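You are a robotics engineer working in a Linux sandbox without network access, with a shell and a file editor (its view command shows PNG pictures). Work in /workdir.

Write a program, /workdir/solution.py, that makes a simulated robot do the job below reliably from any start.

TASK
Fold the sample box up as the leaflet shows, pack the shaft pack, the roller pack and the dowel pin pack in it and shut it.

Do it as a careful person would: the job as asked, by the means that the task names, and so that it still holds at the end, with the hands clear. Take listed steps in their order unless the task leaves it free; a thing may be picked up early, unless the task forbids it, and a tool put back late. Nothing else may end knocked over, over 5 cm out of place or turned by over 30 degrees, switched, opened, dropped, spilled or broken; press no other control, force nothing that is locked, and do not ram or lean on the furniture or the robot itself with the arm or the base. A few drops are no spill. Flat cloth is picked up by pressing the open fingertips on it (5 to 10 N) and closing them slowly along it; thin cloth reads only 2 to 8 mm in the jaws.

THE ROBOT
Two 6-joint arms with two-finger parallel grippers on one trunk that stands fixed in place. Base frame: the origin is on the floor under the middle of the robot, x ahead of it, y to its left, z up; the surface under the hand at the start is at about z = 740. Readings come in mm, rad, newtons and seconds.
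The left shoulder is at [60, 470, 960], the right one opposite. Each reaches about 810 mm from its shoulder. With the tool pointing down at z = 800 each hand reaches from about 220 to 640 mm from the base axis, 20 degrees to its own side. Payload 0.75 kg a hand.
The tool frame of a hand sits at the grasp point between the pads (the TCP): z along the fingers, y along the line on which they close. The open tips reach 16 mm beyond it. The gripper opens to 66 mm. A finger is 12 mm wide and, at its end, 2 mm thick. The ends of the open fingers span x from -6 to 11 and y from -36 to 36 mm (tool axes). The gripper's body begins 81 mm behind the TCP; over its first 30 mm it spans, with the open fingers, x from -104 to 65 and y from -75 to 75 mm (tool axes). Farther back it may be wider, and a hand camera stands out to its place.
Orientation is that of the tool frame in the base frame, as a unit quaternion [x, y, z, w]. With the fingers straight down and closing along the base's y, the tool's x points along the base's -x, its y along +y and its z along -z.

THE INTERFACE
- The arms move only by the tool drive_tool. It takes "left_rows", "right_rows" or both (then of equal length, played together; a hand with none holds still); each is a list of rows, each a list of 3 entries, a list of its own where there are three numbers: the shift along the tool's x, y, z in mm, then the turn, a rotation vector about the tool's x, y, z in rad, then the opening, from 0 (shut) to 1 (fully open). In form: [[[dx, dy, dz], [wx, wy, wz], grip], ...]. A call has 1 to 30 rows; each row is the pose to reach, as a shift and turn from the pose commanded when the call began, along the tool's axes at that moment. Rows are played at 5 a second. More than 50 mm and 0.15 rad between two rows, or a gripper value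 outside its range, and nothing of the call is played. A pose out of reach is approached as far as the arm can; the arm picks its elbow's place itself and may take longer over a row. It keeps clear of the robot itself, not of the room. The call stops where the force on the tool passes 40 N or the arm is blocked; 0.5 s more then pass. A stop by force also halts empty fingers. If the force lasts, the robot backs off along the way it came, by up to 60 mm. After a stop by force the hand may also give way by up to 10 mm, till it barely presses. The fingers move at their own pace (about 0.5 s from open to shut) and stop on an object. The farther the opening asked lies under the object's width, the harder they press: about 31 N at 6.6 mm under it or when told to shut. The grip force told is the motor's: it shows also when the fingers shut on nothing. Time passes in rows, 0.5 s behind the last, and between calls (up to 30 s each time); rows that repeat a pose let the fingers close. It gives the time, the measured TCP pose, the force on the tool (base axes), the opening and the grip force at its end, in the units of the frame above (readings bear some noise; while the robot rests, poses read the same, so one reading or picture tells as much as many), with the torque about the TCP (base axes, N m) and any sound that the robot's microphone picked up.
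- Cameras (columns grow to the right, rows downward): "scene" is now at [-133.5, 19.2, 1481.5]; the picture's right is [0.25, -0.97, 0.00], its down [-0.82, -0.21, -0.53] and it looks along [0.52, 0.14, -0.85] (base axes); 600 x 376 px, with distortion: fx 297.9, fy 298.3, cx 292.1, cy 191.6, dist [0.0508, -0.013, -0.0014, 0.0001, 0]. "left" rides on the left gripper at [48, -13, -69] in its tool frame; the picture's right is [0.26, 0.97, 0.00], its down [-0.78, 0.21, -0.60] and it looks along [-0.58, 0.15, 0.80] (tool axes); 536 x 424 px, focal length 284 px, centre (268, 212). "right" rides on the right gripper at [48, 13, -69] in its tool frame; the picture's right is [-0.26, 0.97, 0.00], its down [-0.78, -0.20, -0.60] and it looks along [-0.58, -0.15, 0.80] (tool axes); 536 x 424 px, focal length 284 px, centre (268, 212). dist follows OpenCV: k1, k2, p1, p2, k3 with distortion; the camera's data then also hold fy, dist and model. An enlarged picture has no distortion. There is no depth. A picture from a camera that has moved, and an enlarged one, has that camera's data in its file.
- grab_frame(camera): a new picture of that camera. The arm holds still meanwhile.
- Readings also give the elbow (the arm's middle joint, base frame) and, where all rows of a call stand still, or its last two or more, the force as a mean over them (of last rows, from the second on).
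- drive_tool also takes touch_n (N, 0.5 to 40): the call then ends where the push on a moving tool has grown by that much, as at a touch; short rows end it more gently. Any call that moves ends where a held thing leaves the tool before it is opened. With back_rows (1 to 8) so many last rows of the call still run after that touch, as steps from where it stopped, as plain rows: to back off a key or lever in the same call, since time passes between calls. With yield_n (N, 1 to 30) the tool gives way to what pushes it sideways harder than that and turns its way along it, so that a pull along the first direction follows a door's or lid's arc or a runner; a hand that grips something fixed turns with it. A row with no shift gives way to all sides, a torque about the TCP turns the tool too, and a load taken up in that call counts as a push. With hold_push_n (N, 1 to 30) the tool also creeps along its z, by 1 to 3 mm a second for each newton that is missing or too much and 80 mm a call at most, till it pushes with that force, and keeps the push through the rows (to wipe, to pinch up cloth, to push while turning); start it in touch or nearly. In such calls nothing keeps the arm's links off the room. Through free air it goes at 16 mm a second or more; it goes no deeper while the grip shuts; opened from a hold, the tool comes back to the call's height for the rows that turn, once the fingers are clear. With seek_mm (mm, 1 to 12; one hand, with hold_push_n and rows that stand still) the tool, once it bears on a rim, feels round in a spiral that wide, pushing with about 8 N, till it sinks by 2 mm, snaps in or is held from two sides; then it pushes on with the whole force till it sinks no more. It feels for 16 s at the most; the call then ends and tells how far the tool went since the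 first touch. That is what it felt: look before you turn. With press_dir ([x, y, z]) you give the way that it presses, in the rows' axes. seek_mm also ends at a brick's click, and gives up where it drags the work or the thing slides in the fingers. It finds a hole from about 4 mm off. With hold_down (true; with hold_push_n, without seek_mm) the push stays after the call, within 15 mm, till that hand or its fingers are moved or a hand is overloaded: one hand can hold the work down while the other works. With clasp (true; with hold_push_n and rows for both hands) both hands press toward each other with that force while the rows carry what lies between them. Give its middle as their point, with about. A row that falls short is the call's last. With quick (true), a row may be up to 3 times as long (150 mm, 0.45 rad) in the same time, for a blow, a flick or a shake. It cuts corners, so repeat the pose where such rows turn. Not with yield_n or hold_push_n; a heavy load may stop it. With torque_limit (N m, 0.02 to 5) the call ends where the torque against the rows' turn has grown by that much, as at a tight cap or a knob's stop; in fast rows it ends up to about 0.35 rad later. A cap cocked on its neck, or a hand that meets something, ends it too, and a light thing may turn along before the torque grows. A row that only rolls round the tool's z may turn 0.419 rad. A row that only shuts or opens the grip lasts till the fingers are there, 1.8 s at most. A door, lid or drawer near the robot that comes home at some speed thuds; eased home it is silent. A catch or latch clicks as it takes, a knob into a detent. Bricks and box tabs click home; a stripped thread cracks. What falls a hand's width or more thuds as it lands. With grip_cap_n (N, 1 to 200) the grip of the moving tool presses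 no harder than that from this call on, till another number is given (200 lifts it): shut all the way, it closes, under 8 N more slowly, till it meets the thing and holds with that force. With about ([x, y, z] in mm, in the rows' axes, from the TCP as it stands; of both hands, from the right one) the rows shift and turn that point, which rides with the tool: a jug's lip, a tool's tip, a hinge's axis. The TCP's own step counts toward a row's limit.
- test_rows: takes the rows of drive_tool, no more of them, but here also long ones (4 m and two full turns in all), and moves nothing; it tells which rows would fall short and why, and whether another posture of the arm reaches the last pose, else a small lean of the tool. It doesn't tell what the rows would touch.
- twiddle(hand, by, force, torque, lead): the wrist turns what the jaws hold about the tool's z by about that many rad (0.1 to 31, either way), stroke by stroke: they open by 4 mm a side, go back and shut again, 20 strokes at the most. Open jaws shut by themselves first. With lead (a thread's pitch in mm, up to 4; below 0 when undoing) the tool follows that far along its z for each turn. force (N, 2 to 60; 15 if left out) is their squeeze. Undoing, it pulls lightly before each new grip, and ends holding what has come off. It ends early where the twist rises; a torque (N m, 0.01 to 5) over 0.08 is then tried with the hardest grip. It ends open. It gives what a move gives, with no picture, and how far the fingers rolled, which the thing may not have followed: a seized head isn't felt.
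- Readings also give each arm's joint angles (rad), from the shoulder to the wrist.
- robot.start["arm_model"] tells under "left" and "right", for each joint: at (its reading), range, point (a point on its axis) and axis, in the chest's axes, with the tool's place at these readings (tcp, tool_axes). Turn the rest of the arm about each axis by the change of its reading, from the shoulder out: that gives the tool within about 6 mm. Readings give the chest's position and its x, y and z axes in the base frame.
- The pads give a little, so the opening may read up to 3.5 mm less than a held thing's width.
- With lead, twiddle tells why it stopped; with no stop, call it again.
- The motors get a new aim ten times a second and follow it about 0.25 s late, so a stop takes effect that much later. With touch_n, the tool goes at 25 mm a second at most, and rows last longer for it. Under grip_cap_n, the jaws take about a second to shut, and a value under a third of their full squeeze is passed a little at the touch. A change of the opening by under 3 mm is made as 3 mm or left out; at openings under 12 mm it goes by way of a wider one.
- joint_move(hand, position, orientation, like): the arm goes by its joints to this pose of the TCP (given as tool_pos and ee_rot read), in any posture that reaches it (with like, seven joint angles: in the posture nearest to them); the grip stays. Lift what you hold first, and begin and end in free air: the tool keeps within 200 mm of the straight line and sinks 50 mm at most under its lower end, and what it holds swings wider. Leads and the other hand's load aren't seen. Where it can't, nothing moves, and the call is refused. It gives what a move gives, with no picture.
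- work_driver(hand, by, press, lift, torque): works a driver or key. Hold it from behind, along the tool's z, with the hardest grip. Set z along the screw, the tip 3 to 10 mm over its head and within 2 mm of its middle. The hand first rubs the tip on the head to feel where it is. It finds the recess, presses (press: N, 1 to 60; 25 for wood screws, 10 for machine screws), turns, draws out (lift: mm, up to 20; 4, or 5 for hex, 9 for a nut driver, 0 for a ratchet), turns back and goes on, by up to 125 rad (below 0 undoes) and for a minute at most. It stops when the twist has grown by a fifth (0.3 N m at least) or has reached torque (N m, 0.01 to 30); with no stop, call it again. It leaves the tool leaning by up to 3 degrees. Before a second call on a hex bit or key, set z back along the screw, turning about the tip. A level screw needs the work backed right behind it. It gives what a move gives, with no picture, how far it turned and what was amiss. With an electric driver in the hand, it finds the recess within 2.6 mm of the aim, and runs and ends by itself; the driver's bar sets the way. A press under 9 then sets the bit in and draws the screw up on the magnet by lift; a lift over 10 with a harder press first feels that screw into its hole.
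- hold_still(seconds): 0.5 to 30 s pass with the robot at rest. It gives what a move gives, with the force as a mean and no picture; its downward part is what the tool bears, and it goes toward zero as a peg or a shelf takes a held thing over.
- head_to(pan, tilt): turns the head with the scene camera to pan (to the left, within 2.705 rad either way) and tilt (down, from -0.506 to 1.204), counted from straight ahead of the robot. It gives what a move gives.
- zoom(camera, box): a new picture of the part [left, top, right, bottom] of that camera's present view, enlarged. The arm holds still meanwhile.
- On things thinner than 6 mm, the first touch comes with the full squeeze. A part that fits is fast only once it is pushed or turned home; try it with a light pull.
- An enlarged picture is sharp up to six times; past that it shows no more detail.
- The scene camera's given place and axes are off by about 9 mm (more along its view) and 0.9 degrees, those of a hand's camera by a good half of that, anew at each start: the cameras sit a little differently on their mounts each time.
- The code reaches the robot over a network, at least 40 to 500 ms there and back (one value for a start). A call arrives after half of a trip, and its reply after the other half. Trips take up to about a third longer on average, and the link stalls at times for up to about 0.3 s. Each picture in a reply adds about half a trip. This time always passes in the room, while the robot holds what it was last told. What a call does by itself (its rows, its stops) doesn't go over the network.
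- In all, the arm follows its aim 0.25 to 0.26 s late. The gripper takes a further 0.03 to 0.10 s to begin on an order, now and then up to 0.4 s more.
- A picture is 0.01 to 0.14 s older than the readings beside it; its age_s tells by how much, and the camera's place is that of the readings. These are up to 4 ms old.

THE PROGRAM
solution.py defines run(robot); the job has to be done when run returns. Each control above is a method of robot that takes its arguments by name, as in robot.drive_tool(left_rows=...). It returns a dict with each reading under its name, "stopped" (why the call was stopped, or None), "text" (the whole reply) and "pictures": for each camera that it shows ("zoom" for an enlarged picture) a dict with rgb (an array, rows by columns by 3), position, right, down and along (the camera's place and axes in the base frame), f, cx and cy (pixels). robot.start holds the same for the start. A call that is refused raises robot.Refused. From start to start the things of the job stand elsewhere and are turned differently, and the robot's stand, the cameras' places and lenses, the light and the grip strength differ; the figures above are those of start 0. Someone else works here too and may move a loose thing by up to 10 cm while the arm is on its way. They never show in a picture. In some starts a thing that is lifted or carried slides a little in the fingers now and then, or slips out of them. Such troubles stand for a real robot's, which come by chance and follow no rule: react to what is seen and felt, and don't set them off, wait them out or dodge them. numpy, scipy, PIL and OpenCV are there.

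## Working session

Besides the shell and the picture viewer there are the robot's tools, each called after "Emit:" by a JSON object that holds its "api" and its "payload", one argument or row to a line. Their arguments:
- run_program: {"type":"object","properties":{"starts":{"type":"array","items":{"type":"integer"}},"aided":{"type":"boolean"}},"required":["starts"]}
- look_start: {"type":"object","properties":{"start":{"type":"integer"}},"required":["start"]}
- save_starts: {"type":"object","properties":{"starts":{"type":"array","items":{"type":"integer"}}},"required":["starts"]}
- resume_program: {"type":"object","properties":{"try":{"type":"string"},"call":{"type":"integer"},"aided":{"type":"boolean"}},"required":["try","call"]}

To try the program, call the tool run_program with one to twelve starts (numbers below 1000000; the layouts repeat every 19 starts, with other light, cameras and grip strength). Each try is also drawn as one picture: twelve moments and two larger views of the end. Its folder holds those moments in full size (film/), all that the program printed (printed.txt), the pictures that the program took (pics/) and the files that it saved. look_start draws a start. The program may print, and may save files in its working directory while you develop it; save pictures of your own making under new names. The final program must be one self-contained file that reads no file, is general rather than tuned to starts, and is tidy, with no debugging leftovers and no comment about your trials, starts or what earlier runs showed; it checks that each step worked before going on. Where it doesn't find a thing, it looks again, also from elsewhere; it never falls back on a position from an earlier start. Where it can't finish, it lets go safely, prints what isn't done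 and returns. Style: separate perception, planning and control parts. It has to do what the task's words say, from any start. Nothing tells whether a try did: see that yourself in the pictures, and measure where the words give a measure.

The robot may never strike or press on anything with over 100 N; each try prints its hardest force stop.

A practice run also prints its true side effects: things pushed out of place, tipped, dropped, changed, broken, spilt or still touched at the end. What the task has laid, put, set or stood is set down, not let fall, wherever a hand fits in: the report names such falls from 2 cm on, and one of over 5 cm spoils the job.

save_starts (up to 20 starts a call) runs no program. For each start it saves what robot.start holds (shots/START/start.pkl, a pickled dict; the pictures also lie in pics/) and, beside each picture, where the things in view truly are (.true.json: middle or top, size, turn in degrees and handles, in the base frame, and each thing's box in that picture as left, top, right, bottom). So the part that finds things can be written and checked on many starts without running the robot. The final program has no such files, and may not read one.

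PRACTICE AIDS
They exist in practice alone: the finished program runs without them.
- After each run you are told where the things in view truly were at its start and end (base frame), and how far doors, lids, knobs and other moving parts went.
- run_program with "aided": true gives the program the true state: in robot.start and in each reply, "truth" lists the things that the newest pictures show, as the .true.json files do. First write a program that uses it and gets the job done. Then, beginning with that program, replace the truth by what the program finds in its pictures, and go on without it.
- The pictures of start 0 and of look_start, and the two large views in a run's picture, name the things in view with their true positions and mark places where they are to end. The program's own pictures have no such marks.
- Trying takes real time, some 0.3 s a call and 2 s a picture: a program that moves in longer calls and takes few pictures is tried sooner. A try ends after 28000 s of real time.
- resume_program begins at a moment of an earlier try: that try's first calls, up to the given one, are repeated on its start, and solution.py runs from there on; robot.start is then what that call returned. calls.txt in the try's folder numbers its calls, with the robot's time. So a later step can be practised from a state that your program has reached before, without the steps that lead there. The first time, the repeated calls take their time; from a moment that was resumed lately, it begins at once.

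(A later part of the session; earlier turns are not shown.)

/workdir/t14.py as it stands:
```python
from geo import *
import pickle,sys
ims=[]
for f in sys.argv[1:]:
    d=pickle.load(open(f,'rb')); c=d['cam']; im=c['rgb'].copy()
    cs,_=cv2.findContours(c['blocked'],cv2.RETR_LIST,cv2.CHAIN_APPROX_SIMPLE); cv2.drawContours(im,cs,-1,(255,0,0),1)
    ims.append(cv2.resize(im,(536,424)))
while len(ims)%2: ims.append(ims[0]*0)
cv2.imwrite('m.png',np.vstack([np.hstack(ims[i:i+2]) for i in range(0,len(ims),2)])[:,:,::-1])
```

```bash
cd /workdir && awk '/> roll_front/{f=1} f' runs/048_start0/log.txt | grep -v "^  File\|^    [a-zA-Z]" | cut -c1-150 | head -24; echo; ./lg 48 3 "checkpoint fold_ears" 50; echo; ./lg 48 5 "checkpoint fold_ears" 70
```

```text
> roll_front #364 t=561
   .366 roll_front:1724 r tip=[  22.  -180.1   48.5] d=[-3.  -1.1 -0.6] f=[ 3.   2.2 -1.6] w=65.9
   .367 roll_front:1724 r tip=[  21.4 -181.    46. ] d=[-3.6 -2.  -3. ] f=[1.1 0.8 1.4] w=65.9
   .368 roll_front:1724 r tip=[  24.2 -179.1   45.9] d=[-0.8 -0.1 -3.1] f=[-0.3 -0.2  2.9] w=65.9
   .369 roll_front:1725 r tip=[  24.5 -132.6   25.9] d=[-0.5 -3.7  1.8] f=[ 4.2  3.7 -3.2] w=65.5
   .370 roll_front:1726 r tip=[  25.3 -128.9   23.2] d=[ 0.3  0.1 -0.9] f=[ 2.5  2.4 -1.7] w=65.9
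   .371 roll_front:1727 r tip=[ 28.6 -72.8  26.5] d=[3.6 2.5 6.8] f=[-3.  -2.6 -1.6] w=16.9
   .372 roll_front:1728 r tip=[ 28.7 -76.5  23.9] d=[ 3.7  3.5 10.4] f=[-1.  -0.8 -4.5] w=8.3
   .373 roll_front:1729 r tip=[ 27.5 -76.6  20.8] d=[2.5 3.4 7.3] f=[-2.1 -2.  -2.3] w=9.0
> seat_front #373 t=579
   .374 stand_back:1556 l tip=[ -0.3  50.7 104.5] d=[ 0.7  0.4 -0.5] f=[-1.2  1.5  2. ] w=2.9
   .376 stand_back:1558 l tip=[-27.2 164.7 104. ] d=[-0.9  0.7 -0.6] f=[-2.5  2.7  3.7] w=65.9
   .378 seat_front:1739 l tip=[-72.9 -73.9  66.5] d=[-0.9  1.5 -1.5] f=[-0.2  0.3  2.4] w=0.0
   .379 seat_front:1740 l tip=[-72.2 -76.   67.1] d=[-0.2 -0.6 -0.9] f=[ 0.3 -0.6  0.8] w=0.0
   .380 seat_front:1741 l tip=[-72.6 -74.5  57.6] d=[-0.6  0.9  0.6] f=[  0.1  -0.1 -12.1] w=0.0
   EXTRA 381 [('heard', 'click, click')]
   .381 seat_front:1744 l tip=[-72.6 -74.2  55.5] d=[-0.6  1.2 -1.5] f=[ -0.4   1.4 -23.2] w=0.0
   .382 seat_front:1745 r tip=[ 25.3 -80.   13.1] d=[ 0.3 -0.  -0.4] f=[-2.2 -2.1  3. ] w=24.1
   EXTRA 383 [('left hand out of reach, approached as far as the arm can', 'row 6 (row 6: the arm would meet the other arm; short by 6.0 mm and 0.0 ra
   EXTRA 384 [('left hand out of reach, approached as far as the arm can', 'row 1 (row 1: the arm would meet the other arm; short by 38.0 mm and 0.035
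   .384 seat_front:1746 l tip=[-72.  -77.8  67.5] d=[0. 0. 0.] f=[-0.1 -0.2 -8.3] w=0.0
   .384 seat_front:1746 l tip=[-72.  -77.8  67.5] d=[0. 0. 0.] f=[-0.1 -0.2 -8.3] w=0.0
Trying again, since row 1 (row 1: the arm would meet the other arm; short by 38.0 mm and 0.035 rad).
   EXTRA 385 [('left hand out of reach, approached as far as the arm can', 'row 1 (row 1: the arm would meet the other arm; short by 27.0 mm and 0.052

== checkpoint fold_ears call 319 t=501.1
> lift_edge inner 7 #319 t=501
 #331 t=522 lift right s=0.86 n=78 z=0 [399.1 7. 2.3] err=[ 0.1 -7. -0.7] top=0/7 inner=6/-0 sideL=84~3/81 earBL=88~5/85 earFL=92~5/87
> curl_front #331 t=522
 #342 t=539 fold_front right s=0.80 n=45 z=0 [399.2 7.5 2.3] err=[ 0.2 -6.5 -0.7] front=22~9 top=2~4/10 inner=6~5/2 sideL=84~3/81 earBL=88~5/85 earFL=92~5/87
 #343 t=539 fold_front scene s=0.94 n=199 z=0 [399.1 7.4 2.2] err=[ 0.1 -6.6 -0.8] front=23 top=3~3/10 inner=7~3/2 sideL=84~3/81 earBL=88~5/85 earFL=92~5/87
> fold_knee #343 t=539
 #352 t=556 fold_front right s=0.95 n=43 z=1 [400.2 7.8 2.8] err=[-0.8 -7.2 -1.2] front=10~6 top=6~8/85 inner=80~12/8 sideL=84~3/81 earBL=88~5/85 earFL=92~5/87
 MENDED {'inner': (7.7, 2), 'top': (84.8, 2)}
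 #353 t=556 fold_front scene s=0.93 n=139 z=1 [400.8 8.5 3. ] err=[-0.2 -6.5 -1. ] front=9 top=85~2 inner=8~2 sideL=84~3/81 earBL=88~5/85 earFL=92~5/87
> roll_front #353 t=556
> seat_front #362 t=576
 #379 t=603 fold_front right NOFIT [400.8 8.5 3. ] err=[ 58.8 178.5 -36. ] front=90~5/52 top=70~12/77 inner=108~12/35 back=0/2 sideR=86/90 earFR=84~5/87 sideL=84~3/86 ear
 MENDED {'inner': (34.8, 2), 'front': (51.5, 2)}
 #381 t=603 find_box scene NOFIT [ 368. -208. 28.] err=[ 27. -38. -11.] front=52~2 top=70~12/77 inner=35~2 back=0/2 sideR=86/90 earFR=84~5/87 sideL=84~3/86 earBL=88~5/85 
Trying again, since the box isn't in sight.
 #390 t=617 start_over scene NOFIT [ 368. -208. 28.] err=[ 27. -38. -11.] front=52~2 top=70~12/77 inner=35~2 sideL=84~3/86 earFL=92~5/87
 #392 t=617 find_box scene s=0.57 n=56 z=3 [ 344.5 -174.8 38.7] err=[ 3.5 -4.8 -0.3] front=51~2 top=56~3/77 inner=34~2 sideL=84~3/86 earFL=92~5/87
 MENDED {'top': (77.4, 2)}
 #393 t=617 start_over scene s=0.56 n=54 z=0 [ 344.4 -174.8 38.7] err=[ 3.4 -4.8 -0.3] front=51~2 top=77~2 inner=34~2 sideL=84~3/86 earFL=92~5/87
 #394 shaft pack scene [ 487.8 -274.4 740. 178.7] m=0.80 seen=0.68 h=24.0 err=[-8.2 -6.4 -1.3] z=752.0
 #394 roller pack scene None TRUE [370.0, -301.0, 754.0]
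 #394 dowel pin pack scene [ 279.4 -311.3 740. 179.5] m=0.94 seen=1.00 h=20.0 err=[-5.6 -5.3 -1.5] z=750.0
 #395 roller pack scene None TRUE [370.0, -301.0, 754.0]
 #396 roller pack scene None TRUE [370.0, -301.0, 754.0]
 stand [396.6 2.6 3.6] ['front'] 12
> drag [ 396.6 2.6 740. -176.4 0. ] #396 t=617
 EXTRA 400 ['stopped in row 5 (right hand): the force on the tool passed its limit at 40 N (the readings are from after the stop); the commanded pose is now the measured 
Traceback (most recent call last):
<run_path>.Stopped: the right wrist would have to swing round

END 634.9 [341.0, -170.0, 760.0] 39.0 6 top=77 inner=35 front=52

== checkpoint fold_ears call 304 t=507.9
 stand [394.8 7.5 6.6] ['front'] 8
> drag [ 394.8 7.5 740. -173.4 0. ] #307 t=514
 #317 t=528 bring scene s=0.94 n=227 z=3 [390.9 17.2 6. ] err=[ 4.9 -5.8 -0. ] earBR=79~4/86 earBL=91~5/87 earFL=92~5/88
 #318 t=528 bring right s=0.82 n=93 z=1 [390.6 16.9 6. ] err=[ 4.6 -6.1 -0. ] earBR=79~4/86 earBL=91~5/87 earFL=92~5/88
> hold base back #318 t=528
 #323 t=536 hold right s=0.83 n=99 z=0 [390.7 16.6 6. ] err=[ 4.7 -5.4 -0. ] earBR=79~4/86 earFR=88~5/86 earBL=91~5/87 earFL=92~5/88
> lift_edge inner 7 #323 t=536
 #332 t=555 lift right s=0.80 n=85 z=0 [390.6 16.8 5.9] err=[ 4.6 -5.2 -0.1] inner=7/10 earBR=78~3/86 earFR=88~5/86 earBL=91~5/87 earFL=92~5/88
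> curl_front #332 t=555
 #343 t=573 fold_front right s=0.71 n=49 z=0 [390.5 17.4 6. ] err=[ 4.5 -4.6 0. ] front=22~8 top=2~4 inner=7~5/12 earBR=78~3/86 earFR=88~5/86 earBL=91~5/87 earFL=92~5/88
 #344 t=573 fold_front scene s=0.94 n=191 z=1 [390.8 17. 6. ] err=[ 4.8 -5. 0. ] front=23 top=3~3 inner=8~3/12 earBR=78~3/86 earFR=88~5/86 earBL=91~5/87 earFL=92~5/88
> fold_knee #344 t=573
 #353 t=592 fold_front right s=0.88 n=40 z=0 [391.4 17.4 6.4] err=[ 4.4 -5.6 -0.6] front=10~6 top=6~8 inner=80~12/85 earBR=78~3/86 earFR=88~5/86 earBL=91~5/87 earFL=92~5/
 #354 t=592 fold_front scene s=0.89 n=148 z=1 [391.9 17.8 6.5] err=[ 4.9 -5.2 -0.5] front=8 top=8~7 inner=85~7 earBR=78~3/86 earFR=88~5/86 earBL=91~5/87 earFL=92~5/88
> roll_front #354 t=592
> seat_front #363 t=611
 EXTRA 371 [('heard', 'click, click')]
 #379 t=638 fold_front right s=0.92 n=64 z=2 [390.9 20.1 6. ] err=[ 3.9 -0.9 -0. ] front=91~3 top=70~12/79 inner=108~12/100 earBR=78~3/85 earBL=91~5/87 earFL=92~5/90
 #380 t=638 fold_front scene s=0.95 n=125 z=8 [392. 16.2 6. ] err=[ 5. -4.8 -0. ] front=94~3/90 top=70~12/79 inner=108~12/100 earBR=78~3/85 earBL=91~5/87 earFL=92~5/90
== checkpoint fold_front call 380 t=638.4
 #382 t=641 raise_back left s=0.83 n=91 z=2 [392. 16.2 6. ] err=[ 5. -4.8 -0. ] front=90 top=79 inner=101 sideL=84~3 earBL=91~5/87 
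> lift_edge flap 7 #382 t=641
 #395 t=664 lift left s=0.81 n=88 z=3 [392.1 15.4 6.1] err=[ 4.1 -4.6 -0.9] front=90 top=79 inner=101 flap=18 sideL=86~2 earBL=91~5/87 
> raise_back #395 t=664
 #407 t=691 raise_back left NOFIT [392.1 15.4 6.1] err=[-21.9 168.4 -0.9] front=90 top=79 inner=101 back=20~10/0 flap=18~8 sideR=85/89 earBR=78~3/85 sideL=86~2/89 earBL=9
 MENDED {'back': (0.0, 2)}
 #409 t=691 find_box scene s=0.89 n=158 z=0 [ 417.1 -157.7 6.5] err=[ 3.1 -4.7 -0.5] front=90 top=79 inner=101 flap=17~2 sideR=85/89 earBR=78~3/85 sideL=86~2/89 earBL=91~
 #410 t=691 raise_back left s=0.79 n=45 z=3 [ 416.9 -157.4 6.5] err=[ 2.9 -4.4 -0.5] front=90 top=79 inner=101 flap=17 sideR=85/89 earBR=78~3/85 sideL=86~2/89 earBL=91~5/
 #411 t=691 raise_back scene s=0.89 n=156 z=0 [ 416.9 -157.5 6.5] err=[ 2.9 -4.5 -0.5] front=90 top=79 inner=101 flap=17 sideR=85/89 earBR=78~3/85 sideL=86~2/89 earBL=91~
 #413 t=695 raise_back left s=0.80 n=80 z=2 [ 416.8 -157.7 6.5] err=[ 2.8 -4.7 -0.5] front=90 top=79 inner=101 flap=17 sideR=85/89 sideL=86~2/89 earBL=91~5/87 
> raise_back #413 t=695
 #424 t=721 raise_back left NOFIT [ 416.8 -157.7 6.5] err=[-3.2 66.3 1.5] front=90 top=79 inner=101 back=20~10/0 flap=17~8 sideR=85/89 earBR=78~3/85 sideL=86~2/89 earBL=9
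 MENDED {'earBL': (69.3, 2), 'back': (0.0, 2)}
 #426 t=721 find_box scene s=0.92 n=145 z=0 [ 423.1 -228.4 4.5] err=[ 3.1 -4.4 -0.5] front=90 top=79 inner=101 flap=15 sideR=85/89 earBR=78~3/85 sideL=86~2/89 
 #427 t=721 raise_back left s=0.80 n=49 z=1 [ 423. -228.3 4.5] err=[ 3. -4.3 -0.5] front=90 top=79 inner=101 back=1 lid=-1 flap=16 sideR=85/89 earBR=78~3/85 sideL=86~2/89
 #428 t=721 raise_back scene s=0.92 n=145 z=0 [ 423. -228.3 4.5] err=[ 3. -4.3 -0.5] front=90 top=79 inner=101 back=1 lid=-1 flap=16 sideR=86/89 earBR=78~3/85 sideL=86~2/
 stand [ 381.2 -143.4 4.5] ['back', 'wingR'] 16
> carry [ 381.2 -143.4 740. -175.5 0. ] #428 t=721
 #438 t=740 bring scene s=0.87 n=163 z=0 [ 381. -141.1 3.8] err=[ 4. -5.1 -0.2] front=90 top=79 inner=101 back=1 lid=-1 flap=15 sideR=86/89 sideL=86~2/89 
 #439 t=740 bring right s=0.92 n=78 z=2 [ 381.1 -140.8 3.9] err=[ 4.1 -4.8 -0.1] front=90 top=79 inner=101 back=1 lid=-1 flap=16 sideR=86/89 sideL=86~2/89 
 #441 t=742 raise_back left s=0.81 n=81 z=1 [ 381. -141. 3.9] err=[ 4. -5. -0.1] front=90 top=79 inner=101 back=1 lid=-2 flap=16 sideL=86~2 
> raise_back #441 t=742
 #453 t=769 raise_back left NOFIT [ 381. -141. 3.9] err=[-22. 94. -0.1] front=90 top=79 inner=101 back=20~10/-0 flap=16~8/18 sideR=86/89 earBR=77~3/85 sideL=86~2/89 
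 MENDED {'back': (-0.1, 2)}
 #455 t=769 find_box scene s=0.89 n=164 z=1 [ 406. -239.8 3.3] err=[ 3. -4.8 -0.7] front=90 top=79 inner=101 flap=17 sideR=86/89 earBR=77~3/85 sideL=86~2/89 
 #456 t=769 raise_back left s=0.81 n=49 z=1 [ 405.9 -239.6 3.3] err=[ 2.9 -4.6 -0.7] front=90 top=79 inner=101 back=1 lid=-1 flap=17 sideR=86/89 earBR=77~3/85 sideL=86~2/
 #457 t=769 raise_back scene s=0.89 n=173 z=0 [ 406. -239.7 3.3] err=[ 3. -4.7 -0.7] front=90 top=79 inner=101 back=1 lid=-1 flap=17 sideR=86/89 earBR=77~3/85 sideL=86~2/
Trying again, since the back wall doesn't come up.
 #464 t=781 start_over scene s=0.89 n=172 z=0 [ 405.9 -239.7 3.3] err=[ 2.9 -4.7 -0.7] front=90 top=79 inner=101 back=1 lid=-1 flap=17 sideL=86~2/89 
 #465 shaft pack scene [ 537.2 -348.2 740. 9.3] m=0.93 seen=0.98 h=24.0 err=[ 1.2 -5.2 -0.7] z=752.0
 #465 roller pack scene [ 388.8 -362.5 740. -1.1] m=0.84 seen=0.99 h=28.0 err=[ 2.8 -5.5 -4.1] z=754.0
 #465 dowel pin pack scene [ 267.9 -317.4 740. 147.2] m=0.92 seen=0.99 h=20.0 err=[ 3.9 -4.4 0.2] z=750.0
 stand [ 374.7 -147.1 2.1] ['back', 'wingR'] 16
> carry [ 374.7 -147.1 740. -177.9 0. ] #465 t=781
 #474 t=798 bring scene s=0.88 n=170 z=0 [ 374.4 -146.9 1.9] err=[ 3.4 -4.9 -0.1] front=90 top=79/75 inner=101/104 back=1 lid=-1 flap=17 sideR=86/89 earBR=77~3/85 sideL=8
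 #475 t=798 bring right s=0.93 n=80 z=1 [ 374.5 -146.8 2. ] err=[ 3.5 -4.8 -0. ] front=90 top=79/75 inner=101/104 back=1 lid=-1 flap=17 sideR=86/89 earBR=77~3/85 sideL=86
 #477 t=801 raise_back left s=0.81 n=82 z=1 [ 374.4 -147. 2. ] err=[ 3.4 -5. -0. ] front=90 top=79/75 inner=101/104 back=1 lid=-1 flap=17 sideL=86 
> raise_back #477 t=801
 #488 t=827 raise_back left NOFIT [ 374.4 -147. 2. ] err=[-22.6 88. -0. ] front=90 top=79/75 inner=101/104 back=20~10/0 flap=17~8 sideR=86/89 earBR=77~3/85 sideL=86/89 
 MENDED {'back': (0.0, 2)}
 #490 t=827 find_box scene s=0.89 n=163 z=0 [ 400.1 -240. 2. ] err=[ 3.1 -5. 0. ] front=90 top=79/75 inner=101/104 flap=16 sideR=86/89 earBR=77~3/85 sideL=86/89 
 #491 t=827 raise_back left s=0.80 n=46 z=1 [ 399.9 -239.9 2. ] err=[ 2.9 -4.9 0. ] front=90 top=79/75 inner=101/104 back=1 lid=-1 flap=17 sideR=86/89 earBR=77~3/85 sideL
 #492 t=827 raise_back scene s=0.89 n=161 z=0 [ 400. -239.9 2. ] err=[ 3. -4.9 0. ] front=90 top=79/75 inner=101/104 back=1 lid=-1 flap=17 sideR=86/89 earBR=77~3/85 sideL
 stand [ 374.7 -147.4 2.1] ['back', 'wingR'] 16
> carry [ 374.7 -147.4 740. -177.9 0. ] #492 t=827
 #500 t=844 bring scene s=0.88 n=168 z=0 [ 375.4 -149.4 1.5] err=[ 3.4 -4.4 -0.5] front=90 top=79/73 inner=101/106 back=1 lid=-1 flap=17 sideR=86/89 sideL=86/89 
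 #501 t=844 bring right s=0.93 n=79 z=1 [ 375.5 -149.2 1.5] err=[ 3.5 -4.2 -0.5] front=90 top=79/73 inner=101/106 back=1 lid=-1 flap=17 sideR=86/89 sideL=86/89 
 #503 t=847 raise_back left s=0.81 n=83 z=0 [ 375.4 -149.3 1.5] err=[ 3.4 -4.3 -0.5] front=90 top=79/73 inner=101/106 back=1 lid=-1 flap=17 sideL=86 
> raise_back #503 t=847
```

```bash
cd /workdir && awk '/> roll_front/{f=1} f' runs/048_start3/log.txt | grep -v "^  File\|^    [a-zA-Z]" | cut -c1-120 | head -22; ls runs/048_start3/film | tr '\n' ' '; awk '/> lift_edge inner/{f=1} f' runs/048_start3/log.txt | cut -c1-120 | head -11; python3 t14.py runs/048_start3/d/0331.pkl runs/048_start3/d/0352.pkl runs/048_start3/d/0353.pkl runs/048_start0/d/0364.pkl runs/048_start0/d/0363.pkl runs/048_start3/d/0390.pkl
```

```text
> roll_front #353 t=556
   .355 roll_front:1724 r tip=[  24.4 -181.    49.2] d=[-0.6 -2.   0.1] f=[1.3 1.1 1.1] w=65.9
   .356 roll_front:1725 r tip=[  25.5 -132.9   24.9] d=[ 0.5 -3.9  0.8] f=[ 1.4  1.9 -1.3] w=65.9
   .357 roll_front:1726 r tip=[  27.9 -130.5   24.9] d=[ 2.9 -1.5  0.8] f=[ 0.4  1.7 -1.5] w=65.9
   .358 roll_front:1726 r tip=[  28.1 -129.9   24.7] d=[ 3.1 -1.   0.6] f=[-0.6  1.3 -0.9] w=65.5
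   .359 roll_front:1726 r tip=[  27.6 -130.2   24.6] d=[ 2.6 -1.2  0.5] f=[-1.7  0.9 -0.8] w=65.5
   .360 roll_front:1727 r tip=[ 31.4 -66.8  48.3] d=[ 6.4  8.5 28.6] f=[  4.7   4.9 -22.6] w=36.7
   .361 roll_front:1728 r tip=[ 31.5 -66.7  47.3] d=[ 6.5 13.3 33.8] f=[  4.    3.4 -23.7] w=36.0
   .362 roll_front:1729 r tip=[ 25.1 -71.7  20.8] d=[0.1 8.3 7.3] f=[-3.6 -4.6  0.1] w=21.2
> seat_front #362 t=576
   .363 stand_back:1556 l tip=[  0.2  53.  103.7] d=[ 1.7  2.2 -1.3] f=[-0.6  0.3  1.8] w=2.9
   .365 stand_back:1558 l tip=[-27.8 166.8 104.1] d=[-1.5  2.8 -0.5] f=[ 2.2 -2.5 -1.5] w=65.9
   .367 seat_front:1739 l tip=[-73.7 -68.2  66.7] d=[-1.7  2.2 -1.3] f=[ 0.9 -1.7 -0.1] w=0.0
   .368 seat_front:1740 l tip=[-72.  -70.9  67. ] d=[ 0.  -0.4 -1. ] f=[ 0.8 -1.6 -0.1] w=0.0
   .369 seat_front:1741 l tip=[-75.6 -61.2  38.9] d=[ -3.6   9.3 -18.1] f=[ 0.  -0.4 -1.3] w=0.0
   .370 seat_front:1744 l tip=[-74.  -60.3  37.5] d=[ -2.   10.2 -19.6] f=[ -0.8   1.2 -12. ] w=0.0
   .371 seat_front:1744 l tip=[-73.  -59.4  36.9] d=[ -1.   11.  -20.1] f=[ -1.    1.6 -19.1] w=0.0
   .372 seat_front:1745 r tip=[ 23.1 -75.6  15.4] d=[-1.9  4.4  1.9] f=[-1.5 -2.3  0.5] w=24.5
   .373 seat_front:1746 l tip=[-73.6  19.5 104.5] d=[-1.6 -0.1 -0.6] f=[ 0.7 -0.9 -0.5] w=0.0
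   .375 stand_back:1558 l tip=[-29.6 166.3 104.1] d=[-3.3  2.3 -0.5] f=[ 2.7 -2.7 -1.6] w=65.9
   .376 seat_front:1748 r tip=[ 24.1 -81.5 103.6] d=[-0.9 -1.5 -1.4] f=[-1.5 -1.4  3.4] w=24.5
   .378 stand_back:1558 r tip=[ -26.6 -224.9  105.2] d=[-0.3 -0.9  0.6] f=[-1.3 -0.4  0.1] w=65.9
00_0s.png 01_28s.png 02_49s.png 03_85s.png 04_120s.png 05_170s.png 06_212s.png 07_295s.png 08_409s.png 09_534s.png 10_592s.png 11_635s.png > lift_edge inner 7 #319 t=501
   .321 lift_edge:1649 r tip=[  -0.9 -163.2   15.5] d=[-0.9 -0.7  1. ] f=[-0.7 -0.6  0.8] w=65.9
   .322 lift_edge:1649 r tip=[  -1.7 -163.6   13.9] d=[-1.7 -1.1 -0.6] f=[-0.7 -0.6  1.7] w=65.9
   .323 lift_edge:1649 r tip=[  -4.  -165.5   11.3] d=[-4.  -3.  -3.1] f=[ 0.1 -0.1  1.6] w=65.9
   .324 lift_edge:1649 r tip=[  -0.3 -162.4   11.5] d=[-0.3  0.1 -2.9] f=[-0.  -0.2  2. ] w=65.9
   .325 lift_edge:1650 r tip=[   0.3 -162.5    2.2] d=[ 0.3  0.  -0.2] f=[ -1.3  -1.  -20.7] w=65.9
   .326 lift_edge:1652 r tip=[  -0.1 -160.     2.4] d=[-0.4  0.8 -0. ] f=[ -2.2  -2.1 -19.2] w=61.2
   .327 lift_edge:1654 r tip=[  -0.7 -161.8    1.5] d=[-1.1 -1.8  0. ] f=[ -1.   -0.8 -20.4] w=58.0
   .328 lift_edge:1655 r tip=[  -1.  -156.7   20.3] d=[-1.4 -3.4 -1.2] f=[  1.8   1.8 -22.7] w=54.4
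   .329 lift_edge:1657 r tip=[  -1.9 -138.   121.2] d=[-2.3  0.6 -0.5] f=[ 1.8  1.4 -0.7] w=65.9
  #331 t=522 lift:1953 right s=0.86 n=78 z=0 [399.1   7.    2.3] err=[ 0.1 -7.  -0.7] top=0/7 inner=6/-0 sideR=86 earBR=
```

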